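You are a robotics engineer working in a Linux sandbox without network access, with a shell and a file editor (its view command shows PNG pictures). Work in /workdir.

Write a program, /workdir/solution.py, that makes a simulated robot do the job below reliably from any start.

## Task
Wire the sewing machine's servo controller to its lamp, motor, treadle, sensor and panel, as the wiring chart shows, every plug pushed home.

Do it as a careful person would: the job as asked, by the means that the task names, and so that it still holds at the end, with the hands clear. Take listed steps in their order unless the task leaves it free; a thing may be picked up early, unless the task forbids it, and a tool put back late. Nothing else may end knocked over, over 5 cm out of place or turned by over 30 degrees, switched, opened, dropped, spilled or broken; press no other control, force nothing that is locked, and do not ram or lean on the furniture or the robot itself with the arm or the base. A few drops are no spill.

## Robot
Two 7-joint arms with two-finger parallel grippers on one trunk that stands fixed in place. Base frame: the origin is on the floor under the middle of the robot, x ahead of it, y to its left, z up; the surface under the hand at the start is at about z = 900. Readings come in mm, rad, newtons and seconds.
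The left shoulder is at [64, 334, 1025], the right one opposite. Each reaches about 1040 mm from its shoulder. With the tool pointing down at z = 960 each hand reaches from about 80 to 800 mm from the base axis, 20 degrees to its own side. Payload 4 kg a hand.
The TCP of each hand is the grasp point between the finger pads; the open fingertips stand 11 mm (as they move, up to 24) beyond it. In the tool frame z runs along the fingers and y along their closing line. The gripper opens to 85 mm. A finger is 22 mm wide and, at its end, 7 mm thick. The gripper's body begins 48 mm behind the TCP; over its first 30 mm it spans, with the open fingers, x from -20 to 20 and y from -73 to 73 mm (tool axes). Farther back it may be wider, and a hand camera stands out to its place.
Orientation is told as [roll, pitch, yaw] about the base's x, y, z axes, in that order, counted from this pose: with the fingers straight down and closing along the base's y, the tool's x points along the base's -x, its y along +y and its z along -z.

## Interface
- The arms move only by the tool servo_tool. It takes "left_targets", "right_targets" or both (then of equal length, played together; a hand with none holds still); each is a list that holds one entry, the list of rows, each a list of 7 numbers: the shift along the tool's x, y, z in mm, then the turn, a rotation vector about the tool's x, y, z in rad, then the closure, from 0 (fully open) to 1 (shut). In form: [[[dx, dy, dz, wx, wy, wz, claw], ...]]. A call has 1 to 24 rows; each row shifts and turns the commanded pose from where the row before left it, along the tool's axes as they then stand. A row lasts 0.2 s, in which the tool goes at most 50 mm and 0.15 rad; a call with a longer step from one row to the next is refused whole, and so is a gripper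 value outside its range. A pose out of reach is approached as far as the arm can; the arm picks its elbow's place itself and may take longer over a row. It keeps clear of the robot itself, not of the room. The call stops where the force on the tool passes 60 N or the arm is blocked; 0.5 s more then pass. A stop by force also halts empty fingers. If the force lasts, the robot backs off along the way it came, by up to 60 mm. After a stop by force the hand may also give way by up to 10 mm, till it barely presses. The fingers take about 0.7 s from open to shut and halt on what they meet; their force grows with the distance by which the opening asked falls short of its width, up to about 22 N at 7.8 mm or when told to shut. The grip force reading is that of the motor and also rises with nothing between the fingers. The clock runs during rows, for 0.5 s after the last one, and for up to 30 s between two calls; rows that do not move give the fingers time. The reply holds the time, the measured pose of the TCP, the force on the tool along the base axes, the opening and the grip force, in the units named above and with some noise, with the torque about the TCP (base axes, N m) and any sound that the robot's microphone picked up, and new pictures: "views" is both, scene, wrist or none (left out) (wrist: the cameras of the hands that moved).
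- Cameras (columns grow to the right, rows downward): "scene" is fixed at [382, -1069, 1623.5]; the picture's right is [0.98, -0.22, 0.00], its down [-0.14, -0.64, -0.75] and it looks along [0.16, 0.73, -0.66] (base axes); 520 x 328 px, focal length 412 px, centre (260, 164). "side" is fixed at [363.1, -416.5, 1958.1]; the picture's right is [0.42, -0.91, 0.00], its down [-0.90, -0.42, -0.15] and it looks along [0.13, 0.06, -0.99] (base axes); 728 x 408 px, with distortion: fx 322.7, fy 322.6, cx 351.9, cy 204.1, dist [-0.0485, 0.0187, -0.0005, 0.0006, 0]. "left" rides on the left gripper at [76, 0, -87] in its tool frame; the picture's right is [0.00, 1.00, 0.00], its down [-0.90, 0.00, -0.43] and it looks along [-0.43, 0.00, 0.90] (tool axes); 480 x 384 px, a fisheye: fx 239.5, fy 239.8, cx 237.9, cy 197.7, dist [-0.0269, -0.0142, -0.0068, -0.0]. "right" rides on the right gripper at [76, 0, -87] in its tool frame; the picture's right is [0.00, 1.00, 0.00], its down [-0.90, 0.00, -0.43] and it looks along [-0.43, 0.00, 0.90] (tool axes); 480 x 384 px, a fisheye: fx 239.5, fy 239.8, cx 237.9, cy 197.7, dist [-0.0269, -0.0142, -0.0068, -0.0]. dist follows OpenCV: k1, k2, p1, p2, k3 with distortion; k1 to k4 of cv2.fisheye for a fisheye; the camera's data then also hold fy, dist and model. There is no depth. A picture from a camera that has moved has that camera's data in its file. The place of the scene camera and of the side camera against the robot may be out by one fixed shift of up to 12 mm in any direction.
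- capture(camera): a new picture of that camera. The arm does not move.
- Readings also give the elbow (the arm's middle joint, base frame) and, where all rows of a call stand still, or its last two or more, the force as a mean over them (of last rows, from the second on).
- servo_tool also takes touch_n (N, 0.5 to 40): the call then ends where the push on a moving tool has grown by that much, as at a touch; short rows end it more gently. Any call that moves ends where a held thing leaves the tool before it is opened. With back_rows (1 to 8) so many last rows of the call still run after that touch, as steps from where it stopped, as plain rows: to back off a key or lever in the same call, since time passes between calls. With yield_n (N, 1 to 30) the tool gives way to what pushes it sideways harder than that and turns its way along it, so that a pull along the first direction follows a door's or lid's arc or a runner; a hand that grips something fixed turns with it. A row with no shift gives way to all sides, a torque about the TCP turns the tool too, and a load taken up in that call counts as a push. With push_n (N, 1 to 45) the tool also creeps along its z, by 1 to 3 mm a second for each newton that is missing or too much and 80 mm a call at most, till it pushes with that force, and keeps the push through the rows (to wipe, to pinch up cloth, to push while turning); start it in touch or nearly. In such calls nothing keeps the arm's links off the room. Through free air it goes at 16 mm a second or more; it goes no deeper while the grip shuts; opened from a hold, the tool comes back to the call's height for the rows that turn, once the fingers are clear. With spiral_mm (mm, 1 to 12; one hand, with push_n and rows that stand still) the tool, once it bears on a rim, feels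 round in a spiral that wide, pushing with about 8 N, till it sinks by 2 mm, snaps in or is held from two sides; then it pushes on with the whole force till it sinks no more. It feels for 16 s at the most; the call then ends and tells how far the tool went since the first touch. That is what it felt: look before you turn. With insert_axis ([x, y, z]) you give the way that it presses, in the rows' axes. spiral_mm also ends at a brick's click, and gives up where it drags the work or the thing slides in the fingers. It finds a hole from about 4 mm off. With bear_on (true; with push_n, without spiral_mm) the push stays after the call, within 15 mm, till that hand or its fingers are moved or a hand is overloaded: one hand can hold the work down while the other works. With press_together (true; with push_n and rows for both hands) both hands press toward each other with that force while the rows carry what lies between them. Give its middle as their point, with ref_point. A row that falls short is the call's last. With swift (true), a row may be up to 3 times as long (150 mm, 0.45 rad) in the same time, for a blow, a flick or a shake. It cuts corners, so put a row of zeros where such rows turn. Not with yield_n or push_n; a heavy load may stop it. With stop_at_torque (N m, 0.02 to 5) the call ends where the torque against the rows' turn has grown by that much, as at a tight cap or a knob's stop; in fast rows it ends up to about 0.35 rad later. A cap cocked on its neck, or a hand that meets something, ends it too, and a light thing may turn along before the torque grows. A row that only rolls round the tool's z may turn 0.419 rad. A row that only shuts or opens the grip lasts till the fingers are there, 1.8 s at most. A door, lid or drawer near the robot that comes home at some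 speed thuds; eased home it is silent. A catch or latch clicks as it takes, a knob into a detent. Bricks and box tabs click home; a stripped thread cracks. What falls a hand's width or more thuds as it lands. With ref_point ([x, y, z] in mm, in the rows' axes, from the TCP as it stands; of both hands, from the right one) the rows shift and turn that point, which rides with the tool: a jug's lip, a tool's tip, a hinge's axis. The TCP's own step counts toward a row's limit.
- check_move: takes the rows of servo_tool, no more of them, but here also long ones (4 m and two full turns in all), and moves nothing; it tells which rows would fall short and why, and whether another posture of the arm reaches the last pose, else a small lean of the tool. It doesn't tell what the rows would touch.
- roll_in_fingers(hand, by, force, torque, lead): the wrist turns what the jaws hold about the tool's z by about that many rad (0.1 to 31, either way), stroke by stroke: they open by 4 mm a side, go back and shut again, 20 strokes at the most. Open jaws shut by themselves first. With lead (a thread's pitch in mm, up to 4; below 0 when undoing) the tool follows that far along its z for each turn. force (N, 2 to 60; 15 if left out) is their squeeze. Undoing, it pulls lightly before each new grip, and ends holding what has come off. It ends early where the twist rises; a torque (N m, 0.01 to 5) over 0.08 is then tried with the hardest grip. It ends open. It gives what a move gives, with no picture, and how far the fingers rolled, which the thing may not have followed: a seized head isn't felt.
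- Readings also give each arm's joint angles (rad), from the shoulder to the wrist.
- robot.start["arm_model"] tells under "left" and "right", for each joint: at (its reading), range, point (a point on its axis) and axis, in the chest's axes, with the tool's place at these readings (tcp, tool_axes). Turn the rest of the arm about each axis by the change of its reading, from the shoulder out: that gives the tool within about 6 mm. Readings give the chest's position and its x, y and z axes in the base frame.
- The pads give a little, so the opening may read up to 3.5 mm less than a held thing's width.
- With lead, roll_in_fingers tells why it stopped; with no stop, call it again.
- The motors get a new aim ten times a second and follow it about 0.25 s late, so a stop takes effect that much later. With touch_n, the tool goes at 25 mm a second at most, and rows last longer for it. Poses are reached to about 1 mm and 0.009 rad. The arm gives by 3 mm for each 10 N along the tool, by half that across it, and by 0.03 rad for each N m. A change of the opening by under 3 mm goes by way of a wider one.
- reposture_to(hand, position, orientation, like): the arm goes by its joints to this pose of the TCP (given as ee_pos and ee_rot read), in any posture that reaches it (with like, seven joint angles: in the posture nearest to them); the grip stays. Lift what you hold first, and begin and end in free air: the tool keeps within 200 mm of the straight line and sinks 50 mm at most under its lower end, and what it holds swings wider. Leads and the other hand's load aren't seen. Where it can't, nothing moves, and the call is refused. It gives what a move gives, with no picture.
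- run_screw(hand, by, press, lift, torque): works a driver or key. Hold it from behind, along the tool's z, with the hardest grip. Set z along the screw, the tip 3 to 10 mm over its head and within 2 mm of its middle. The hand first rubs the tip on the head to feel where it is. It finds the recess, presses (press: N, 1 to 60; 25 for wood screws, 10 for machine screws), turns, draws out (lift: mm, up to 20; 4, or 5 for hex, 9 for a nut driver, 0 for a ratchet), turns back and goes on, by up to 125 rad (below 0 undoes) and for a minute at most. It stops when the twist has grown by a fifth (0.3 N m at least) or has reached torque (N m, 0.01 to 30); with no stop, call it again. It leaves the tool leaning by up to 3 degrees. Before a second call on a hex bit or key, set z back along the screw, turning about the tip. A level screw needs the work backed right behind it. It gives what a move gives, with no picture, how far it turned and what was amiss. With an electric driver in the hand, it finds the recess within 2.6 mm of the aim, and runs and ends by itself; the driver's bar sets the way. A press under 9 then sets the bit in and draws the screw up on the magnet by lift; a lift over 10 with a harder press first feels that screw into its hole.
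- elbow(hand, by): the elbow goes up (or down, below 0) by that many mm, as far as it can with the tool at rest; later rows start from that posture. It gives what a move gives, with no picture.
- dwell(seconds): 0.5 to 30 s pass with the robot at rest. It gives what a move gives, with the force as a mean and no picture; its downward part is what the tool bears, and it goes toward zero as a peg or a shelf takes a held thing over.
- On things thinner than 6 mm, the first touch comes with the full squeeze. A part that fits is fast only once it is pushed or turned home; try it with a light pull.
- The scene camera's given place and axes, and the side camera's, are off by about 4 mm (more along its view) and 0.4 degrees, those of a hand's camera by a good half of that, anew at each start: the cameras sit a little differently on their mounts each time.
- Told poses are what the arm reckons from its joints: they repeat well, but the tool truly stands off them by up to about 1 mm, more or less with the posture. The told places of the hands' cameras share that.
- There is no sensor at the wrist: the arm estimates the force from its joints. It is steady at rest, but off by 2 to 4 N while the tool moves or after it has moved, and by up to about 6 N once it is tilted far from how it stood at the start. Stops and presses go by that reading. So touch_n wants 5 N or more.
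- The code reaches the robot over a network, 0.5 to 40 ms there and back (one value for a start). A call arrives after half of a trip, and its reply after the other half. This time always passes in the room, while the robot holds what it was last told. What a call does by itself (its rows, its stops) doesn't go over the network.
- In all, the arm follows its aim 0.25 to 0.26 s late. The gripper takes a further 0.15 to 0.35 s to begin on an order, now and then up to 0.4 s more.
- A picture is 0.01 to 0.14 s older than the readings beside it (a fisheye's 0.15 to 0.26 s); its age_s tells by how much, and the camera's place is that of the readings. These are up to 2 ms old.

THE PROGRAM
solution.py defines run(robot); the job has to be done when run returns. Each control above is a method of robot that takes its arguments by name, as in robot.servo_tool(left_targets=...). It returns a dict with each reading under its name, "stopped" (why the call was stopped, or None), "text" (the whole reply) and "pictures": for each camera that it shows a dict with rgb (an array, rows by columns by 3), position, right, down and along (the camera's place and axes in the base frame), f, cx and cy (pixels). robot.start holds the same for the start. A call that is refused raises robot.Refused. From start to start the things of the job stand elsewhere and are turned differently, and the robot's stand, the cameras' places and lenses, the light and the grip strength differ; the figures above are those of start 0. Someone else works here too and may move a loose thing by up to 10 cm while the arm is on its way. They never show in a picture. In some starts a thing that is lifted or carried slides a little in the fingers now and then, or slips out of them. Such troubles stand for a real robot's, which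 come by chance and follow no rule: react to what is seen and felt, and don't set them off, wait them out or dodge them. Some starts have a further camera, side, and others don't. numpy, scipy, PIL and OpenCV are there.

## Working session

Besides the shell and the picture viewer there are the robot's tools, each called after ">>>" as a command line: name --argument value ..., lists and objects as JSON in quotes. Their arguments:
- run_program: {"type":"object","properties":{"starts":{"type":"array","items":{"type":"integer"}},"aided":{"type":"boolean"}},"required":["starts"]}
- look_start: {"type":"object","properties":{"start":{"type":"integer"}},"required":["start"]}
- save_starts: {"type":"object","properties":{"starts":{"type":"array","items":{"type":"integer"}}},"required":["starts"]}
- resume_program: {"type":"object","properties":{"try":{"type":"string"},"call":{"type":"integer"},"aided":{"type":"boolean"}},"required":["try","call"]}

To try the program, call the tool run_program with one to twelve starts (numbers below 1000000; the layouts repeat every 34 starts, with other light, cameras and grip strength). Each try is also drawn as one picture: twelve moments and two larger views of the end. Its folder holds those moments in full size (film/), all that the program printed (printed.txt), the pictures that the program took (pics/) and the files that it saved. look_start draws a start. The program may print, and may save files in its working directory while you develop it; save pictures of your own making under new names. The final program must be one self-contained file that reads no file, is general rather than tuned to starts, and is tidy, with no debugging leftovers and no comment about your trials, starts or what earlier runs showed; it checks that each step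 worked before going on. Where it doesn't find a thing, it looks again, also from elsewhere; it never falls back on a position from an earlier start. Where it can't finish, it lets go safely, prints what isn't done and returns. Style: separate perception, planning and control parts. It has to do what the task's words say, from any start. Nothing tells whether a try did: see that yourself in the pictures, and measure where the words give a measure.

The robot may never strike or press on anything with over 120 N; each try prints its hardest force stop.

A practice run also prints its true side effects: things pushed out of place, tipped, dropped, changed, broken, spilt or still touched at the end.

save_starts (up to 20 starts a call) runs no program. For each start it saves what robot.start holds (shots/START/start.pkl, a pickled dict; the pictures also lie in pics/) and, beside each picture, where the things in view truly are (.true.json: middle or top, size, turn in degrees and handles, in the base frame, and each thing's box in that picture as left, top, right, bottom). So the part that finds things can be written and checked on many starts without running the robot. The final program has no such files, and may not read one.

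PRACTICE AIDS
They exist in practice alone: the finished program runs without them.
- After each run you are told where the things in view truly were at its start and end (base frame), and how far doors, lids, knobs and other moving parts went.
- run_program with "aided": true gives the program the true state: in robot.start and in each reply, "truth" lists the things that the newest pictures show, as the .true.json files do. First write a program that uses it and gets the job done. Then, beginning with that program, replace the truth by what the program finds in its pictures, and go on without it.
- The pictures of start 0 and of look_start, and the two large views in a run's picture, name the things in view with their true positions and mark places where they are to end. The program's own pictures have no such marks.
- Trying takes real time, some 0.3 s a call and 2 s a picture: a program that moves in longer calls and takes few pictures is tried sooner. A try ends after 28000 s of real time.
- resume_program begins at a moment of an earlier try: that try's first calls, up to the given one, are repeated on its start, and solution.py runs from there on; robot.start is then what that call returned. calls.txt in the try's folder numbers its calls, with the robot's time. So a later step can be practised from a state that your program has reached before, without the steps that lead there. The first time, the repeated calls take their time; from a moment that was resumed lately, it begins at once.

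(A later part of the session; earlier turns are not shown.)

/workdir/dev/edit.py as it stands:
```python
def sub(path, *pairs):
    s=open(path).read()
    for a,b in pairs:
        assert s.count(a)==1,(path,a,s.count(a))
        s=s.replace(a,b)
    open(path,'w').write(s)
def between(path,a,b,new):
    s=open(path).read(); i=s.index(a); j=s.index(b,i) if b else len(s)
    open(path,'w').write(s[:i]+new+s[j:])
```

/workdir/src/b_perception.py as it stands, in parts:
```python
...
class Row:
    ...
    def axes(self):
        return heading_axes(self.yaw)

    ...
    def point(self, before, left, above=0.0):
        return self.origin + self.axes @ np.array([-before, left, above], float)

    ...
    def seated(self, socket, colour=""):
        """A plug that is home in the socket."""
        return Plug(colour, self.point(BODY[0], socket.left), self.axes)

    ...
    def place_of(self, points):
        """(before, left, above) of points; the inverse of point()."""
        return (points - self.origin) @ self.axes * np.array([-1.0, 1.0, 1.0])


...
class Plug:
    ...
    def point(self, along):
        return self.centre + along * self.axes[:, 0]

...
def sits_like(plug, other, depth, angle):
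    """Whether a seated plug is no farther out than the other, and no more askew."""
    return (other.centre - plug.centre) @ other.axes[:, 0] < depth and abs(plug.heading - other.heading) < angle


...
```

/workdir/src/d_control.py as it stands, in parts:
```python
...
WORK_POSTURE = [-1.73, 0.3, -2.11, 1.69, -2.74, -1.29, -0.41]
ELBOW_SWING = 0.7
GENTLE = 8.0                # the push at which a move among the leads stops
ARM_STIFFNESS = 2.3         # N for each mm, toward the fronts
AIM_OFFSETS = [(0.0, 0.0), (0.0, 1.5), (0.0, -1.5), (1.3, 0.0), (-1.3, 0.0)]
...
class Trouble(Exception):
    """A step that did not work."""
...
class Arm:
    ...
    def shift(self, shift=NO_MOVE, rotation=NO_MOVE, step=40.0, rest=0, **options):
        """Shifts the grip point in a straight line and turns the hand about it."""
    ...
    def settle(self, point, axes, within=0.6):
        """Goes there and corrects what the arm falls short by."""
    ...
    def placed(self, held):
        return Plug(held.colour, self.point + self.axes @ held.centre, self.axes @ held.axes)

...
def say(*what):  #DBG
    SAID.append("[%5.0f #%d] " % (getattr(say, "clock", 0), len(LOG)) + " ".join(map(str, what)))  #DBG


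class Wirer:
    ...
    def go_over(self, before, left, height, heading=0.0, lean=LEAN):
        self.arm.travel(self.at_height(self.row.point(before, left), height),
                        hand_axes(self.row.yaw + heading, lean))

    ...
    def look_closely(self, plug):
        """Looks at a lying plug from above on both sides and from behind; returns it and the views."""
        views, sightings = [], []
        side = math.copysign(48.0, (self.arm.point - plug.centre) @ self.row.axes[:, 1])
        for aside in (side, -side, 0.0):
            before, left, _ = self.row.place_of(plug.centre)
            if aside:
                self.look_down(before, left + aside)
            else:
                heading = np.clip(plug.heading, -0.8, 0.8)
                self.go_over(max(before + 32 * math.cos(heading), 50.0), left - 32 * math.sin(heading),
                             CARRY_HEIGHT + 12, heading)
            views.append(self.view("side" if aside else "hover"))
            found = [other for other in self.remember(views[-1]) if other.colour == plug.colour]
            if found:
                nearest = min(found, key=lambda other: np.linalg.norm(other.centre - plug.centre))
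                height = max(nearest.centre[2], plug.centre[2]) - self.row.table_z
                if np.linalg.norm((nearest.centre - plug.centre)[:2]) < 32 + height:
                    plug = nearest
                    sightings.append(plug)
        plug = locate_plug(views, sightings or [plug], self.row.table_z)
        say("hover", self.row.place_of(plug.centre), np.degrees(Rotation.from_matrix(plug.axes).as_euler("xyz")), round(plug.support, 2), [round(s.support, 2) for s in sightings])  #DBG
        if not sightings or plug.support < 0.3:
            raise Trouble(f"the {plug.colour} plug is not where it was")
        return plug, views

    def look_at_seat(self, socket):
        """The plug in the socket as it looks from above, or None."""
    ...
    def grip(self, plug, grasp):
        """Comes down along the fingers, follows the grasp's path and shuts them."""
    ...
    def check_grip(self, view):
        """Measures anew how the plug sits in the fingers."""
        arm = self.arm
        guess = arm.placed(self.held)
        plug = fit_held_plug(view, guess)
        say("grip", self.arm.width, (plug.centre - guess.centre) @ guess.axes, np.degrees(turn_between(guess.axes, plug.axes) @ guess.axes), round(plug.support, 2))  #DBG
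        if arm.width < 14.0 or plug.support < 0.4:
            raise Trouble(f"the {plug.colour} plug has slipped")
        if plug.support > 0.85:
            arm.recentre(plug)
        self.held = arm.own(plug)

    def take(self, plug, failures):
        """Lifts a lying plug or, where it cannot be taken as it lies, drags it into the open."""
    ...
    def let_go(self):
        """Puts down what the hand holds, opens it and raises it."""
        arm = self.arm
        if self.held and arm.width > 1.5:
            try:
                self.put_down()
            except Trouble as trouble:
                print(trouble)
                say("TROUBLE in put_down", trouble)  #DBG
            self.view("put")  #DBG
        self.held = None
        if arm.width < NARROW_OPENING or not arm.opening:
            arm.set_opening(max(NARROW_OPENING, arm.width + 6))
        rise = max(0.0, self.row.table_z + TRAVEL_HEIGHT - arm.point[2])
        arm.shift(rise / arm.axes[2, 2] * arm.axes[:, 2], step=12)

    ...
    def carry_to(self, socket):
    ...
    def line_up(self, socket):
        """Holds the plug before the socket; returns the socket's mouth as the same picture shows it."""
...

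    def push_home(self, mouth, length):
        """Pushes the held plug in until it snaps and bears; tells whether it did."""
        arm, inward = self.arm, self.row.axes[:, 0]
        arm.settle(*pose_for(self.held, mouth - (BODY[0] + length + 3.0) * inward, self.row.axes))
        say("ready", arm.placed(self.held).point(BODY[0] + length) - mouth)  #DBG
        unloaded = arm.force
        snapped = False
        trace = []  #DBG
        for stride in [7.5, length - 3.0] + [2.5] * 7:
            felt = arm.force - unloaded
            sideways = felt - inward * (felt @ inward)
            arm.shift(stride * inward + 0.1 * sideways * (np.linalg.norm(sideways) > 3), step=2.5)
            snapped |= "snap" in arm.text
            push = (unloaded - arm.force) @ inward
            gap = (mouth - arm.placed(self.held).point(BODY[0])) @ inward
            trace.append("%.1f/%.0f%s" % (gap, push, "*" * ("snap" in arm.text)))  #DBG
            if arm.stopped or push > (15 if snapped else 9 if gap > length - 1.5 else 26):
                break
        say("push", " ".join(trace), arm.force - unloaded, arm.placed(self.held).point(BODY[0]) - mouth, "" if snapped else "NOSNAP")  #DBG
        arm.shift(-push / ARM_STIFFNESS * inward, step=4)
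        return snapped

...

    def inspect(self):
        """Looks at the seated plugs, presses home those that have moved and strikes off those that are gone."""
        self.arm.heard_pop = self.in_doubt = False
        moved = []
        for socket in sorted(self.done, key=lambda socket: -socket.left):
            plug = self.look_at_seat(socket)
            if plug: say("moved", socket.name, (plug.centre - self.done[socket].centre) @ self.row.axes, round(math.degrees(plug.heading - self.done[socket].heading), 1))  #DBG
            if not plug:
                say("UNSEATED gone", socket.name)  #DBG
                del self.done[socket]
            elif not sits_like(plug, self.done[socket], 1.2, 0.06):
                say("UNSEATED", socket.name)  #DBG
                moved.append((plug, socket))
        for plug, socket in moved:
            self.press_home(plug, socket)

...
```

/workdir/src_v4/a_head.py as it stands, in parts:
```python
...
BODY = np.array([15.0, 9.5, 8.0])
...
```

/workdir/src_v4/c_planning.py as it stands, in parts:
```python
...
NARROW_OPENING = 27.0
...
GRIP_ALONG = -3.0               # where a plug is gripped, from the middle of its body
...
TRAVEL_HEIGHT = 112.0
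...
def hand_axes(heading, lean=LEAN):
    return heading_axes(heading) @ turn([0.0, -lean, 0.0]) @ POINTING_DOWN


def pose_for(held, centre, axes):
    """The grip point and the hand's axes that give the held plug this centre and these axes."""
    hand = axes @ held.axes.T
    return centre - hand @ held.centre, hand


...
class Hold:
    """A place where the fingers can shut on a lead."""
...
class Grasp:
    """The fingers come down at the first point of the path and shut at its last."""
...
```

View /workdir/v/a.png

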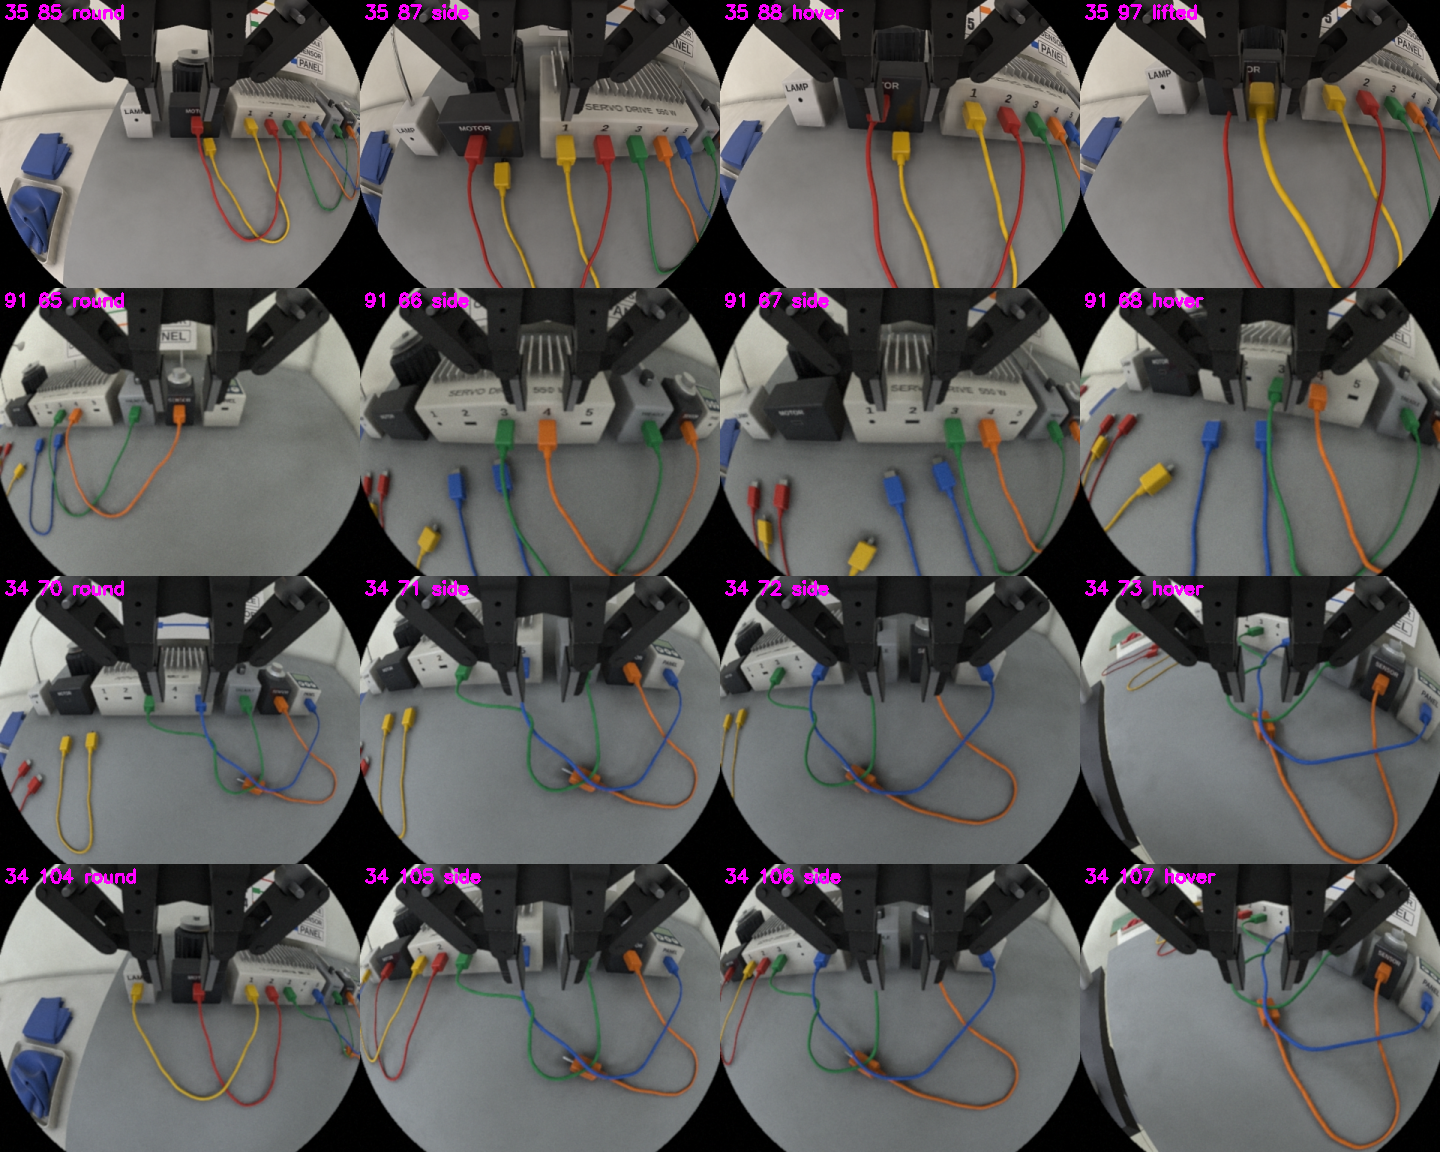

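```bash
cd /workdir && export PYTHONPATH=/workdir/dev:$PYTHONPATH && cat > /tmp/e3.py <<'E'
from edit import *
D='/workdir/src/d_control.py'
between(D,'    def push_home(self, mouth, length):','    def inspect(self):','''    def push(self, mouth, length, strides):
        """Pushes the held plug in until it bears, and eases off; tells whether it snapped."""
        arm, inward = self.arm, self.row.axes[:, 0]
        unloaded = arm.force
        snapped = False
        trace = []  #DBG
        for stride in strides:
            felt = arm.force - unloaded
            sideways = felt - inward * (felt @ inward)
            arm.shift(stride * inward + 0.1 * sideways * (np.linalg.norm(sideways) > 3), step=2.5)
            snapped |= "snap" in arm.text
            push = (unloaded - arm.force) @ inward
            gap = (mouth - arm.placed(self.held).point(BODY[0])) @ inward
            trace.append("%.1f/%.0f%s" % (gap, push, "*" * ("snap" in arm.text)))  #DBG
            if arm.stopped or push > (15 if snapped else 9 if gap > length - 1.5 else 24):
                break
        say("push", " ".join(trace), arm.force - unloaded, arm.placed(self.held).point(BODY[0]) - mouth, "" if snapped else "NOSNAP")  #DBG
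        arm.shift(-push / ARM_STIFFNESS * inward, step=4)
        return snapped

    def plug_in(self, socket):
        arm, row, length = self.arm, self.row, socket.connector.length
        for left, up in AIM_OFFSETS:
            mouth = self.line_up(socket) + row.axes @ [0.0, left, up]
            arm.settle(*pose_for(self.held, mouth - (BODY[0] + length + 3.0) * row.axes[:, 0], row.axes))
            say("ready", arm.placed(self.held).point(BODY[0] + length) - mouth)  #DBG
            snapped = self.push(mouth, length, [7.5, length - 3.0] + [2.5] * 7)
            if snapped or arm.width < HELD_WIDTH:
                return self.leave_seated(socket, snapped)
            arm.shift(-(length + 5) * row.axes[:, 0], step=4)
        raise Trouble(f"the {self.held.colour} plug does not go into {socket.name}")

    def leave_seated(self, socket, felt_home):
        """Lets go of the plug in the socket and notes how it sits. In doubt, an inspection follows."""
        self.held = None
        self.done[socket] = home = self.row.seated(socket, self.wiring[socket])
        self.let_go()
        plug = self.look_at_seat(socket)
        if felt_home and plug and sits_like(plug, home, 4.0, 0.1):
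            self.done[socket] = plug
        else:
            self.in_doubt = True

    def wire(self, plug, socket):
        say("JOB", plug.colour, socket.name, self.row.place_of(plug.centre)[:2], round(math.degrees(plug.heading)))  #DBG
        self.take(plug, self.failures[socket])
        self.carry_to(socket)
        self.plug_in(socket)

    def press_home(self, plug, socket):
        """Grips a plug that may have come partly out of its socket and pushes it in till it bears."""
        self.go_over(50, socket.left, TRAVEL_HEIGHT)
        self.aside = None
        hold = Hold(plug.point(GRIP_ALONG), self.row.yaw, NARROW_OPENING, 0.0, False)
        self.grip(plug, Grasp(hold, hand_axes(self.row.yaw), [hold.point]))
        self.push(self.row.mouth(socket), socket.connector.length, [2.5] * 12)
        self.leave_seated(socket, self.arm.width > HELD_WIDTH)

''')
sub(D,('if arm.width < 14.0 or plug.support < 0.4:','if arm.width < HELD_WIDTH or plug.support < 0.4:'),
('ELBOW_SWING = 0.7\n','ELBOW_SWING = 0.7\nHELD_WIDTH = 14.0           # the least opening with a plug between the fingers\n'),
('if self.held and arm.width > 1.5:','if self.held and self.aside and arm.width > 1.5:'),
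('if not sightings or plug.support < 0.3:','if plug.support < (0.3 if sightings else 0.75):'))
E
python /tmp/e3.py && python build.py
```

```text
1650 lines
```

>>> run_program --starts '[37,38,43,54,60,61,62,63,64,65,66,67]'

```text
start 37: the program ran to its end; ended at 537 s after 441 calls; force stops 0; side effects: none; picture: runs/018_start37/film.png
truly, at the start (base frame, mm): yellow lead middle [362.0, -57.0, 903.0]; yellow plug middle [481.0, -91.0, 908.0], turned -120.0 degrees; yellow plug middle [451.0, -143.0, 908.0], turned -120.0 degrees; red lead middle [390.0, 73.0, 903.0]; red plug middle [509.0, 37.0, 908.0], turned -121.0 degrees; red plug middle [478.0, -15.0, 908.0], turned -121.0 degrees; green lead middle [356.0, -403.0, 903.0]; green plug middle [468.0, -344.0, 908.0], turned -76.0 degrees; green plug middle [483.0, -402.0, 908.0], turned -76.0 degrees; orange lead middle [416.0, -608.0, 903.0]; orange plug middle [506.0, -518.0, 908.0], turned -59.0 degrees; orange plug middle [537.0, -569.0, 908.0], turned -59.0 degrees; blue lead middle [414.0, -203.0, 903.0]; blue plug middle [528.0, -146.0, 908.0], turned -84.0 degrees; blue plug middle [535.0, -206.0, 908.0], turned -84.0 degrees
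truly, at the end (base frame, mm): yellow lead middle [472.0, -79.0, 924.0]; yellow plug middle [578.0, 32.0, 948.0], turned -89.0 degrees; yellow plug middle [578.0, -177.0, 948.0], turned -90.0 degrees; red lead middle [463.0, -150.0, 926.0]; red plug middle [577.0, -77.0, 949.0], turned -90.0 degrees; red plug middle [577.0, -223.0, 948.0], turned -91.0 degrees; green lead middle [465.0, -355.0, 925.0]; green plug middle [579.0, -268.0, 948.0], turned -89.0 degrees; green plug middle [579.0, -442.0, 948.0], turned -91.0 degrees; orange lead middle [478.0, -432.0, 927.0]; orange plug middle [580.0, -313.0, 948.0], turned -89.0 degrees; orange plug middle [580.0, -523.0, 948.0], turned -90.0 degrees; blue lead middle [477.0, -481.0, 924.0]; blue plug middle [577.0, -358.0, 948.0], turned -90.0 degrees; blue plug middle [577.0, -607.0, 948.0], turned -91.0 degrees
All plugs are home.

start 38: the program ran to its end; ended at 530 s after 450 calls; force stops 0; side effects: none; picture: runs/018_start38/film.png
truly, at the start (base frame, mm): yellow lead middle [364.0, -237.0, 903.0]; yellow plug middle [467.0, -166.0, 908.0], turned -70.0 degrees; yellow plug middle [488.0, -223.0, 908.0], turned -70.0 degrees; red lead middle [325.0, -18.0, 903.0]; red plug middle [446.0, -50.0, 908.0], turned -119.0 degrees; red plug middle [417.0, -102.0, 908.0], turned -119.0 degrees; green lead middle [361.0, -477.0, 903.0]; green plug middle [468.0, -410.0, 908.0], turned -72.0 degrees; green plug middle [487.0, -467.0, 908.0], turned -72.0 degrees; orange lead middle [358.0, -610.0, 903.0]; orange plug middle [483.0, -591.0, 908.0], turned -95.0 degrees; orange plug middle [478.0, -651.0, 908.0], turned -95.0 degrees; blue lead middle [284.0, -290.0, 904.0]; blue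 plug middle [408.0, -275.0, 908.0], turned -97.0 degrees; blue plug middle [400.0, -335.0, 908.0], turned -97.0 degrees
truly, at the end (base frame, mm): yellow lead middle [420.0, -124.0, 927.0]; yellow plug middle [528.0, -17.0, 948.0], turned -90.0 degrees; yellow plug middle [527.0, -228.0, 948.0], turned -90.0 degrees; red lead middle [413.0, -199.0, 925.0]; red plug middle [527.0, -128.0, 948.0], turned -90.0 degrees; red plug middle [527.0, -272.0, 948.0], turned -91.0 degrees; green lead middle [416.0, -406.0, 925.0]; green plug middle [529.0, -318.0, 948.0], turned -90.0 degrees; green plug middle [529.0, -493.0, 948.0], turned -90.0 degrees; orange lead middle [420.0, -467.0, 925.0]; orange plug middle [529.0, -363.0, 948.0], turned -90.0 degrees; orange plug middle [530.0, -573.0, 948.0], turned -90.0 degrees; blue lead middle [426.0, -531.0, 928.0]; blue plug middle [527.0, -408.0, 949.0], turned -90.0 degrees; blue plug middle [527.0, -657.0, 948.0], turned -91.0 degrees
All plugs are home.

start 43: the program ran to its end; ended at 534 s after 439 calls; force stops 0; side effects: none; picture: runs/018_start43/film.png
truly, at the start (base frame, mm): yellow lead middle [459.0, -92.0, 903.0]; yellow plug middle [579.0, -113.0, 908.0], turned -116.0 degrees; yellow plug middle [559.0, -169.0, 908.0], turned -114.0 degrees; red lead middle [398.0, 0.0, 903.0]; red plug middle [527.0, 20.0, 908.0], turned -88.0 degrees; red plug middle [510.0, -27.0, 908.0], turned -88.0 degrees; green lead middle [421.0, -417.0, 903.0]; green plug middle [540.0, -382.0, 908.0], turned -84.0 degrees; green plug middle [546.0, -442.0, 908.0], turned -84.0 degrees; orange lead middle [372.0, -548.0, 903.0]; orange plug middle [465.0, -463.0, 908.0], turned -61.0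 degrees; orange plug middle [494.0, -515.0, 908.0], turned -61.0 degrees; blue lead middle [391.0, -205.0, 903.0]; blue plug middle [514.0, -225.0, 908.0], turned -113.0 degrees; blue plug middle [490.0, -280.0, 908.0], turned -113.0 degrees; cone of thread middle [100.0, -620.0, 908.0], turned -90.0 degrees
truly, at the end (base frame, mm): yellow lead middle [523.0, -88.0, 927.0]; yellow plug middle [628.0, 33.0, 948.0], turned -90.0 degrees; yellow plug middle [628.0, -178.0, 948.0], turned -90.0 degrees; red lead middle [516.0, -135.0, 926.0]; red plug middle [627.0, -77.0, 949.0], turned -90.0 degrees; red plug middle [627.0, -222.0, 948.0], turned -90.0 degrees; green lead middle [516.0, -353.0, 924.0]; green plug middle [629.0, -268.0, 948.0], turned -90.0 degrees; green plug middle [629.0, -443.0, 948.0], turned -90.0 degrees; orange lead middle [520.0, -416.0, 925.0]; orange plug middle [630.0, -312.0, 948.0], turned -90.0 degrees; orange plug middle [630.0, -522.0, 948.0], turned -90.0 degrees; blue lead middle [526.0, -482.0, 927.0]; blue plug middle [627.0, -358.0, 948.0], turned -90.0 degrees; blue plug middle [627.0, -608.0, 948.0], turned -90.0 degrees
All plugs are home.

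start 54: the program ran to its end; ended at 580 s after 474 calls; force stops 0; side effects: none; picture: runs/018_start54/film.png
truly, at the start (base frame, mm): yellow lead middle [358.0, -114.0, 903.0]; yellow plug middle [480.0, -89.0, 908.0], turned -93.0 degrees; yellow plug middle [477.0, -149.0, 908.0], turned -93.0 degrees; red lead middle [344.0, -18.0, 903.0]; red plug middle [433.0, 68.0, 908.0], turned -60.0 degrees; red plug middle [463.0, 16.0, 908.0], turned -60.0 degrees; green lead middle [274.0, -348.0, 903.0]; green plug middle [403.0, -338.0, 908.0], turned -94.0 degrees; green plug middle [388.0, -395.0, 908.0], turned -99.0 degrees; orange lead middle [270.0, -454.0, 903.0]; orange plug middle [394.0, -461.0, 908.0], turned -108.0 degrees; orange plug middle [382.0, -517.0, 908.0], turned -113.0 degrees; blue lead middle [350.0, -295.0, 903.0]; blue plug middle [459.0, -254.0, 908.0], turned -72.0 degrees; blue plug middle [478.0, -311.0, 908.0], turned -72.0 degrees
truly, at the end (base frame, mm): yellow lead middle [422.0, -85.0, 926.0]; yellow plug middle [528.0, 32.0, 948.0], turned -90.0 degrees; yellow plug middle [528.0, -178.0, 948.0], turned -90.0 degrees; red lead middle [417.0, -132.0, 927.0]; red plug middle [527.0, -77.0, 949.0], turned -90.0 degrees; red plug middle [527.0, -223.0, 948.0], turned -91.0 degrees; green lead middle [416.0, -354.0, 924.0]; green plug middle [529.0, -268.0, 948.0], turned -90.0 degrees; green plug middle [529.0, -443.0, 948.0], turned -90.0 degrees; orange lead middle [423.0, -430.0, 926.0]; orange plug middle [530.0, -313.0, 948.0], turned -90.0 degrees; orange plug middle [530.0, -523.0, 948.0], turned -90.0 degrees; blue lead middle [429.0, -468.0, 930.0]; blue plug middle [527.0, -358.0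, 948.0], turned -90.0 degrees; blue plug middle [527.0, -608.0, 948.0], turned -91.0 degrees
All plugs are home.

start 60: the program ran to its end; ended at 552 s after 443 calls; force stops 0; side effects: none; picture: runs/018_start60/film.png
truly, at the start (base frame, mm): yellow lead middle [398.0, -223.0, 903.0]; yellow plug middle [489.0, -138.0, 908.0], turned -61.0 degrees; yellow plug middle [518.0, -190.0, 908.0], turned -61.0 degrees; red lead middle [421.0, 100.0, 903.0]; red plug middle [543.0, 76.0, 908.0], turned -115.0 degrees; red plug middle [518.0, 21.0, 908.0], turned -115.0 degrees; green lead middle [369.0, -444.0, 903.0]; green plug middle [484.0, -393.0, 908.0], turned -80.0 degrees; green plug middle [495.0, -452.0, 908.0], turned -80.0 degrees; orange lead middle [334.0, -561.0, 903.0]; orange plug middle [457.0, -528.0, 908.0], turned -89.0 degrees; orange plug middle [458.0, -588.0, 908.0], turned -89.0 degrees; blue lead middle [336.0, -338.0, 903.0]; blue plug middle [445.0, -278.0, 908.0], turned -75.0 degrees; blue plug middle [461.0, -336.0, 908.0], turned -75.0 degrees; cone of thread middle [50.0, -620.0, 908.0], turned -90.0 degrees
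truly, at the end (base frame, mm): yellow lead middle [470.0, -74.0, 927.0]; yellow plug middle [578.0, 32.0, 949.0], turned -90.0 degrees; yellow plug middle [577.0, -178.0, 948.0], turned -90.0 degrees; red lead middle [463.0, -149.0, 925.0]; red plug middle [577.0, -77.0, 948.0], turned -90.0 degrees; red plug middle [577.0, -222.0, 948.0], turned -91.0 degrees; green lead middle [486.0, -395.0, 929.0]; green plug middle [579.0, -268.0, 948.0], turned -90.0 degrees; green plug middle [579.0, -443.0, 948.0], turned -90.0 degrees; orange lead middle [477.0, -437.0, 926.0]; orange plug middle [579.0, -313.0, 948.0], turned -89.0 degrees; orange plug middle [580.0, -522.0, 948.0], turned -90.0 degrees; blue lead middle [479.0, -470.0, 927.0]; blue plug middle [577.0, -358.0, 949.0], turned -90.0 degrees; blue plug middle [577.0, -607.0, 949.0], turned -91.0 degrees
All plugs are home.

start 61: the program ran to its end; ended at 532 s after 418 calls; force stops 0; side effects: none; picture: runs/018_start61/film.png
truly, at the start (base frame, mm): yellow lead middle [382.0, -162.0, 903.0]; yellow plug middle [503.0, -132.0, 908.0], turned -90.0 degrees; yellow plug middle [503.0, -192.0, 908.0], turned -90.0 degrees; red lead middle [444.0, -49.0, 903.0]; red plug middle [530.0, 41.0, 908.0], turned -58.0 degrees; red plug middle [562.0, -10.0, 908.0], turned -58.0 degrees; green lead middle [373.0, -339.0, 903.0]; green plug middle [500.0, -347.0, 908.0], turned -109.0 degrees; green plug middle [480.0, -404.0, 908.0], turned -110.0 degrees; orange lead middle [378.0, -485.0, 903.0]; orange plug middle [503.0, -503.0, 908.0], turned -112.0 degrees; orange plug middle [481.0, -559.0, 908.0], turned -112.0 degrees; blue lead middle [395.0, -252.0, 903.0]; blue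 plug middle [516.0, -228.0, 908.0], turned -91.0 degrees; blue plug middle [516.0, -288.0, 908.0], turned -91.0 degrees; cone of thread middle [100.0, -620.0, 908.0], turned -90.0 degrees
truly, at the end (base frame, mm): yellow lead middle [520.0, -74.0, 927.0]; yellow plug middle [627.0, 32.0, 949.0], turned -90.0 degrees; yellow plug middle [628.0, -178.0, 948.0], turned -90.0 degrees; red lead middle [513.0, -149.0, 925.0]; red plug middle [627.0, -77.0, 948.0], turned -90.0 degrees; red plug middle [627.0, -222.0, 948.0], turned -91.0 degrees; green lead middle [516.0, -357.0, 924.0]; green plug middle [629.0, -268.0, 948.0], turned -90.0 degrees; green plug middle [629.0, -443.0, 948.0], turned -90.0 degrees; orange lead middle [520.0, -416.0, 925.0]; orange plug middle [630.0, -313.0, 948.0], turned -90.0 degrees; orange plug middle [630.0, -522.0, 948.0], turned -90.0 degrees; blue lead middle [526.0, -482.0, 928.0]; blue plug middle [627.0, -358.0, 948.0], turned -90.0 degrees; blue plug middle [627.0, -607.0, 948.0], turned -91.0 degrees
All plugs are home.

start 62: the program ran to its end; ended at 560 s after 454 calls; force stops 0; side effects: none; picture: runs/018_start62/film.png
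truly, at the start (base frame, mm): yellow lead middle [357.0, -203.0, 903.0]; yellow plug middle [440.0, -111.0, 908.0], turned -63.0 degrees; yellow plug middle [475.0, -161.0, 908.0], turned -55.0 degrees; red lead middle [332.0, -23.0, 903.0]; red plug middle [448.0, 23.0, 908.0], turned -82.0 degrees; red plug middle [456.0, -36.0, 908.0], turned -82.0 degrees; green lead middle [322.0, -435.0, 903.0]; green plug middle [427.0, -364.0, 908.0], turned -70.0 degrees; green plug middle [448.0, -421.0, 908.0], turned -70.0 degrees; orange lead middle [252.0, -485.0, 904.0]; orange plug middle [377.0, -468.0, 908.0], turned -96.0 degrees; orange plug middle [371.0, -528.0, 908.0], turned -96.0 degrees; blue lead middle [317.0, -215.0, 905.0]; blue plug middle [441.0, -228.0, 908.0], turned -109.0 degrees; blue plug middle [421.0, -284.0, 908.0], turned -110.0 degrees
truly, at the end (base frame, mm): yellow lead middle [420.0, -74.0, 927.0]; yellow plug middle [528.0, 32.0, 948.0], turned -90.0 degrees; yellow plug middle [528.0, -178.0, 948.0], turned -90.0 degrees; red lead middle [413.0, -150.0, 924.0]; red plug middle [527.0, -77.0, 948.0], turned -90.0 degrees; red plug middle [527.0, -222.0, 948.0], turned -90.0 degrees; green lead middle [416.0, -358.0, 925.0]; green plug middle [529.0, -268.0, 948.0], turned -90.0 degrees; green plug middle [529.0, -443.0, 948.0], turned -90.0 degrees; orange lead middle [420.0, -417.0, 925.0]; orange plug middle [530.0, -313.0, 948.0], turned -90.0 degrees; orange plug middle [530.0, -523.0, 948.0], turned -90.0 degrees; blue lead middle [426.0, -482.0, 927.0]; blue plug middle [527.0, -358.0, 948.0], turned -90.0 degrees; blue plug middle [527.0, -607.0, 948.0], turned -91.0 degrees
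All plugs are home.

start 63: the program ran to its end; ended at 644 s after 514 calls; force stops 0; side effects: none; picture: runs/018_start63/film.png
truly, at the start (base frame, mm): yellow lead middle [379.0, -143.0, 903.0]; yellow plug middle [492.0, -89.0, 908.0], turned -79.0 degrees; yellow plug middle [503.0, -148.0, 908.0], turned -79.0 degrees; red lead middle [400.0, -5.0, 903.0]; red plug middle [518.0, 33.0, 908.0], turned -86.0 degrees; red plug middle [523.0, -26.0, 908.0], turned -86.0 degrees; green lead middle [398.0, -342.0, 904.0]; green plug middle [522.0, -342.0, 908.0], turned -101.0 degrees; green plug middle [513.0, -401.0, 908.0], turned -105.0 degrees; orange lead middle [327.0, -600.0, 903.0]; orange plug middle [419.0, -513.0, 908.0], turned -60.0 degrees; orange plug middle [448.0, -565.0, 908.0], turned -60.0 degrees; blue lead middle [339.0, -269.0, 904.0]; blue plug middle [460.0, -222.0, 908.0], turned -84.0 degrees; blue plug middle [458.0, -282.0, 908.0], turned -80.0 degrees; cone of thread middle [50.0, -620.0, 908.0], turned -90.0 degrees
truly, at the end (base frame, mm): yellow lead middle [470.0, -74.0, 927.0]; yellow plug middle [578.0, 32.0, 948.0], turned -90.0 degrees; yellow plug middle [577.0, -178.0, 948.0], turned -90.0 degrees; red lead middle [463.0, -149.0, 925.0]; red plug middle [577.0, -77.0, 948.0], turned -90.0 degrees; red plug middle [577.0, -222.0, 948.0], turned -91.0 degrees; green lead middle [466.0, -354.0, 926.0]; green plug middle [579.0, -268.0, 948.0], turned -90.0 degrees; green plug middle [579.0, -443.0, 948.0], turned -90.0 degrees; orange lead middle [470.0, -418.0, 925.0]; orange plug middle [580.0, -313.0, 948.0], turned -90.0 degrees; orange plug middle [580.0, -523.0, 948.0], turned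 -90.0 degrees; blue lead middle [476.0, -483.0, 926.0]; blue plug middle [577.0, -358.0, 948.0], turned -89.0 degrees; blue plug middle [577.0, -607.0, 948.0], turned -92.0 degrees
All plugs are home.

start 64: the program ran to its end; ended at 593 s after 479 calls; force stops 0; side effects: none; picture: runs/018_start64/film.png
truly, at the start (base frame, mm): yellow lead middle [330.0, -180.0, 903.0]; yellow plug middle [433.0, -110.0, 908.0], turned -70.0 degrees; yellow plug middle [454.0, -166.0, 908.0], turned -70.0 degrees; red lead middle [420.0, -45.0, 903.0]; red plug middle [507.0, 44.0, 908.0], turned -58.0 degrees; red plug middle [538.0, -7.0, 908.0], turned -58.0 degrees; green lead middle [387.0, -479.0, 903.0]; green plug middle [470.0, -386.0, 908.0], turned -55.0 degrees; green plug middle [507.0, -434.0, 908.0], turned -56.0 degrees; orange lead middle [357.0, -532.0, 904.0]; orange plug middle [477.0, -490.0, 908.0], turned -85.0 degrees; orange plug middle [483.0, -551.0, 908.0], turned -81.0 degrees; blue lead middle [406.0, -277.0, 903.0]; blue plug middle [531.0, -267.0, 908.0], turned -100.0 degrees; blue plug middle [521.0, -327.0, 908.0], turned -100.0 degrees; cone of thread middle [50.0, -620.0, 908.0], turned -90.0 degrees
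truly, at the end (base frame, mm): yellow lead middle [470.0, -72.0, 926.0]; yellow plug middle [577.0, 32.0, 949.0], turned -90.0 degrees; yellow plug middle [577.0, -178.0, 948.0], turned -90.0 degrees; red lead middle [462.0, -150.0, 925.0]; red plug middle [577.0, -79.0, 948.0], turned -87.0 degrees; red plug middle [577.0, -222.0, 948.0], turned -91.0 degrees; green lead middle [466.0, -354.0, 924.0]; green plug middle [579.0, -268.0, 948.0], turned -90.0 degrees; green plug middle [579.0, -443.0, 948.0], turned -90.0 degrees; orange lead middle [474.0, -431.0, 927.0]; orange plug middle [579.0, -313.0, 948.0], turned -89.0 degrees; orange plug middle [580.0, -523.0, 948.0], turned -90.0 degrees; blue lead middle [476.0, -473.0, 929.0]; blue plug middle [577.0, -358.0, 948.0], turned -89.0 degrees; blue plug middle [577.0, -607.0, 948.0], turned -91.0 degrees
the right arm: stopped in row 12 (right hand): the force on the tool changed by as much as was asked; the commanded pose now lies on the row's line, as far along as the tool got
All plugs are home.

start 65: the program ran to its end; ended at 635 s after 506 calls; force stops 0; side effects: none; picture: runs/018_start65/film.png
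truly, at the start (base frame, mm): yellow lead middle [438.0, -119.0, 903.0]; yellow plug middle [563.0, -120.0, 908.0], turned -104.0 degrees; yellow plug middle [548.0, -178.0, 908.0], turned -104.0 degrees; red lead middle [410.0, -1.0, 903.0]; red plug middle [515.0, 66.0, 908.0], turned -71.0 degrees; red plug middle [534.0, 9.0, 908.0], turned -71.0 degrees; green lead middle [431.0, -371.0, 903.0]; green plug middle [555.0, -347.0, 908.0], turned -93.0 degrees; green plug middle [552.0, -407.0, 908.0], turned -93.0 degrees; orange lead middle [389.0, -522.0, 903.0]; orange plug middle [513.0, -496.0, 908.0], turned -92.0 degrees; orange plug middle [511.0, -556.0, 908.0], turned -92.0 degrees; blue lead middle [423.0, -269.0, 903.0]; blue plug middle [543.0, -233.0, 908.0], turned -87.0 degrees; blue plug middle [545.0, -293.0, 908.0], turned -87.0 degrees; cone of thread middle [100.0, -620.0, 908.0], turned -90.0 degrees
truly, at the end (base frame, mm): yellow lead middle [520.0, -74.0, 925.0]; yellow plug middle [628.0, 32.0, 948.0], turned -89.0 degrees; yellow plug middle [628.0, -178.0, 948.0], turned -90.0 degrees; red lead middle [513.0, -150.0, 926.0]; red plug middle [627.0, -77.0, 949.0], turned -90.0 degrees; red plug middle [627.0, -222.0, 948.0], turned -90.0 degrees; green lead middle [516.0, -353.0, 924.0]; green plug middle [629.0, -267.0, 948.0], turned -90.0 degrees; green plug middle [629.0, -443.0, 948.0], turned -90.0 degrees; orange lead middle [520.0, -418.0, 925.0]; orange plug middle [630.0, -313.0, 948.0], turned -90.0 degrees; orange plug middle [630.0, -523.0, 948.0], turned -90.0 degrees; blue lead middle [528.0, -486.0, 926.0]; blue plug middle [627.0, -358.0, 949.0], turned -90.0 degrees; blue plug middle [627.0, -607.0, 948.0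], turned -90.0 degrees
All plugs are home.

start 66: the program ran to its end; ended at 591 s after 470 calls; force stops 0; side effects: none; picture: runs/018_start66/film.png
truly, at the start (base frame, mm): yellow lead middle [375.0, -124.0, 903.0]; yellow plug middle [500.0, -117.0, 908.0], turned -101.0 degrees; yellow plug middle [489.0, -176.0, 908.0], turned -101.0 degrees; red lead middle [472.0, 11.0, 903.0]; red plug middle [576.0, 80.0, 908.0], turned -71.0 degrees; red plug middle [596.0, 23.0, 908.0], turned -71.0 degrees; green lead middle [419.0, -400.0, 903.0]; green plug middle [542.0, -372.0, 908.0], turned -91.0 degrees; green plug middle [541.0, -432.0, 908.0], turned -91.0 degrees; orange lead middle [344.0, -546.0, 903.0]; orange plug middle [442.0, -465.0, 908.0], turned -64.0 degrees; orange plug middle [468.0, -519.0, 908.0], turned -64.0 degrees; blue lead middle [469.0, -216.0, 903.0]; blue plug middle [595.0, -207.0, 908.0], turned -102.0 degrees; blue plug middle [582.0, -265.0, 908.0], turned -102.0 degrees; cone of thread middle [100.0, -620.0, 908.0], turned -90.0 degrees
truly, at the end (base frame, mm): yellow lead middle [520.0, -74.0, 926.0]; yellow plug middle [628.0, 32.0, 948.0], turned -90.0 degrees; yellow plug middle [628.0, -178.0, 948.0], turned -90.0 degrees; red lead middle [513.0, -149.0, 924.0]; red plug middle [627.0, -77.0, 948.0], turned -90.0 degrees; red plug middle [627.0, -222.0, 948.0], turned -92.0 degrees; green lead middle [521.0, -365.0, 922.0]; green plug middle [629.0, -268.0, 948.0], turned -89.0 degrees; green plug middle [629.0, -442.0, 948.0], turned -92.0 degrees; orange lead middle [520.0, -418.0, 924.0]; orange plug middle [630.0, -313.0, 948.0], turned -89.0 degrees; orange plug middle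 [630.0, -523.0, 948.0], turned -90.0 degrees; blue lead middle [526.0, -483.0, 928.0]; blue plug middle [627.0, -358.0, 948.0], turned -90.0 degrees; blue plug middle [627.0, -608.0, 948.0], turned -91.0 degrees
All plugs are home.

start 67: the program ran to its end; ended at 692 s after 536 calls; force stops 0; side effects: none; picture: runs/018_start67/film.png
truly, at the start (base frame, mm): yellow lead middle [395.0, -196.0, 903.0]; yellow plug middle [500.0, -129.0, 908.0], turned -72.0 degrees; yellow plug middle [519.0, -186.0, 908.0], turned -72.0 degrees; red lead middle [470.0, 41.0, 903.0]; red plug middle [595.0, 46.0, 908.0], turned -102.0 degrees; red plug middle [582.0, -13.0, 908.0], turned -102.0 degrees; green lead middle [440.0, -406.0, 905.0]; green plug middle [565.0, -392.0, 908.0], turned -94.0 degrees; green plug middle [558.0, -450.0, 908.0], turned -96.0 degrees; orange lead middle [346.0, -438.0, 903.0]; orange plug middle [468.0, -400.0, 908.0], turned -87.0 degrees; orange plug middle [470.0, -459.0, 908.0], turned -86.0 degrees; blue lead middle [418.0, -325.0, 905.0]; blue plug middle [525.0, -251.0, 908.0], turned -69.0 degrees; blue plug middle [534.0, -307.0, 908.0], turned -67.0 degrees; cone of thread middle [100.0, -620.0, 908.0], turned -90.0 degrees
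truly, at the end (base frame, mm): yellow lead middle [520.0, -73.0, 926.0]; yellow plug middle [628.0, 32.0, 948.0], turned -90.0 degrees; yellow plug middle [628.0, -177.0, 948.0], turned -90.0 degrees; red lead middle [513.0, -149.0, 925.0]; red plug middle [627.0, -78.0, 949.0], turned -90.0 degrees; red plug middle [627.0, -222.0, 948.0], turned -91.0 degrees; green lead middle [516.0, -353.0, 924.0]; green plug middle [629.0, -268.0, 949.0], turned -90.0 degrees; green plug middle [629.0, -442.0, 948.0], turned -92.0 degrees; orange lead middle [539.0, -416.0, 936.0]; orange plug middle [630.0, -523.0, 948.0], turned -90.0 degrees; orange plug middle [630.0, -313.0, 948.0], turned -90.0 degrees; blue lead middle [526.0, -483.0, 925.0]; blue plug middle [627.0, -359.0, 948.0], turned -88.0 degrees; blue plug middle [627.0, -607.0, 948.0], turned -92.0 degrees
All plugs are home.
```

```bash
cd /workdir && export PYTHONPATH=/workdir/dev:$PYTHONPATH && python dev/brief.py 700 018_start{37,38,43,54,60,61,62,63,64,65,66,67}; grep -h TANGLE runs/018_*/say.txt | cut -c1-170; grep -h -E "push.*NOSNAP" runs/018_*/say.txt | cut -c1-150
```

```text
== 018_start37 | #18 gD | #25 g3 | #32 o4 | #39 oD | #46 bD | #53 b5 | #61 y1 | #68 yD | #75 r2 | #83 rD OUT(sensor)@99 nosnap
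== 018_start38 | #20 gD | #27 g3 | #34 o4 | #41 oD | #48 bD | #56 b5 | #63 y1 | #70 r2 | #77 rD | #84 yD
== 018_start43 | #19 gD | #26 g3 | #33 oD | #40 o4 | #47 bD | #55 b5 | #63 y1 | #70 yD | #77 r2 | #85 rD OUT(lamp)@93 nosnap
== 018_start54 | #18 gD | #25 oD nosnap | #33 bD | #40 b5 | #47 g3 | #55 o4 | #63 y1 | #70 yD | #77 r2 | #85 rD OUT(treadle)@99 OUT(sensor)@100 nosnap nosnap
== 018_start60 | #18 gD | #25 g3 | #32 o4 | #39 oD | #46 bD | #54 b5 | #61 y1 | #68 r2 | #75 rD | #82 yD OUT(3)@93 nosnap
== 018_start61 | #18 gD | #25 g3 | #32 o4 | #39 oD | #46 bD | #54 b5 | #61 y1 | #68 r2 | #75 rD | #82 yD
== 018_start62 | #24 gD | #31 g3 | #38 oD | #45 o4 | #53 bD | #61 b5 | #69 y1 | #76 r2 | #83 rD | #90 yD
== 018_start63 | #31 o4 | #38 oD | #45 bD | #52 b5 | #60 g3 | #68 gD | #76 y1 | #83 r2 | #90 rD | #97 yD OUT(lamp)@105 nosnap
== 018_start64 | #20 gD | #27 oD | #34 bD slid@39 putstop | #41 bD | #49 b5 | #56 g3 | #64 o4 | #71 y1 | #78 r2 | #85 rD | #92 yD OUT(panel)@109 nosnap
== 018_start65 | #18 gD | #25 g3 | #32 o4 | #39 oD | #46 bD | #54 b5 slid@59 | #61 b5 | #69 y1 | #76 yD | #83 r2 | #91 rD OUT(1)@100 OUT(treadle)@105 OUT(panel)@107 nosnap nosnap nosnap
== 018_start66 | #18 gD | #25 g3 | #32 oD | #39 o4 width | #45 o4 | #53 bD | #61 b5 | #69 y1 | #76 r2 nosnap | #84 rD | #91 yD OUT(lamp)@99 nosnap
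== 018_start67 | #33 bD | #40 b5 | #47 y1 | #54 r2 | #61 rD | #68 yD | #76 gD | #83 g3 | #90 oD TUG missed | #94 o4 | #102 oD touch@105 | #106 oD OUT(lamp)@114 OUT(1)@116 nosnap nosnap
[   70 #17] TANGLE 10 [] set() None
[   85 #19] TANGLE 10 ['b/y-1.0', 'b/y+1.0'] set() None
[   64 #18] TANGLE 10 [] set() None
[   76 #17] TANGLE 10 [] set() None
[   72 #17] TANGLE 10 [] set() None
[   67 #17] TANGLE 10 [] set() None
[   92 #23] TANGLE 10 ['b/y+1.0', 'b/y-1.0', 'b/y+1.0', 'b/y-1.0', 'o/g+1.0', 'o/g-1.0'] set() None
[   86 #18] TANGLE 10 ['g/b-1.0', 'b/g-1.0'] set() green
[  158 #30] TANGLE 10 ['b/g+1.0'] {('blue', 'green')} None
[   82 #19] TANGLE 10 ['o/g+1.0', 'o/g-1.0'] set() None
[   66 #17] TANGLE 10 [] set() None
[   66 #17] TANGLE 10 [] set() None
[   76 #19] TANGLE 10 ['g/b-1.0', 'b/g-1.0', 'g/o+1.0'] {('green', 'orange')} green
[  141 #32] TANGLE 10 ['b/g-1.0', 'g/o+1.0'] {('green', 'orange'), ('blue', 'green')} None
[  527 #100] push 1.2/6 1.1/13 1.1/16 1.0/22 0.8/26 [-25.8   1.3   5.2] [-0.8  0.  -0. ] NOSNAP
[  521 #102] push 1.7/3 1.7/10 1.7/14 1.7/20 1.7/24 1.6/27 [-27.4  -8.2   2.1] [-1.6  2.5 -0.1] NOSNAP
[  153 #30] push 13.6/10 [-9.8  1.6  2.4] [-13.6   0.4  -0.1] NOSNAP
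[  549 #101] push 1.4/6 1.4/10 1.4/16 1.4/22 1.4/25 [-24.5   1.9   6.4] [-1.4 -0.2 -0.2] NOSNAP
[  567 #102] push 1.5/6 1.3/9 1.2/14 1.3/18 1.2/24 1.1/26 [-26.4   2.9   5.3] [-1.1  0.1  0.3] NOSNAP
[  540 #98] push 1.4/6 0.5/9 0.5/14 0.5/22 0.5/26 [-26.   -2.4   6.1] [-0.5  0.3  0.1] NOSNAP
[  628 #114] push 0.8/6 0.7/10 0.7/15 0.6/19 0.7/21 0.6/25 [-25.4  -6.2   2.1] [-0.6  0.2 -0.1] NOSNAP
[  579 #109] push 0.7/6 0.5/10 -0.3/14 -0.3/18 -0.3/21 -0.4/27 [-27.3   4.8   4.3] [0.4 0.7 0.2] NOSNAP
[  587 #107] push 2.2/6 2.0/9 2.0/14 2.0/20 2.0/26 [-25.9  -3.    3.6] [-2.  -0.7  0.1] NOSNAP
[  605 #108] push 1.6/4 1.3/10 1.4/14 1.4/20 1.3/25 [-24.6   1.2   4.9] [-1.3 -0.2  0. ] NOSNAP
[  623 #109] push 1.3/4 0.4/9 0.3/15 0.2/20 0.2/24 [-24.1   4.4   4.4] [-0.2  0.6 -0.1] NOSNAP
[  439 #81] push 8.1/10 [-10.1  -0.9   2.2] [-8.1 -1.3  0.1] NOSNAP
[  576 #108] push -0.3/4 -0.3/11 -0.3/15 -0.4/18 -0.3/24 [-24.1  -7.8   2.3] [0.3 0.5 0.2] NOSNAP
[  662 #123] push 3.3/6 3.2/11 3.2/13 3.1/20 3.1/22 3.2/29 [-28.6  -6.8   1.9] [-3.2  1.4 -0.1] NOSNAP
[  680 #124] push 1.8/5 1.7/12 1.7/16 1.6/21 1.8/26 [-26.3  -3.    3.5] [-1.8  1.1  0. ] NOSNAP
```

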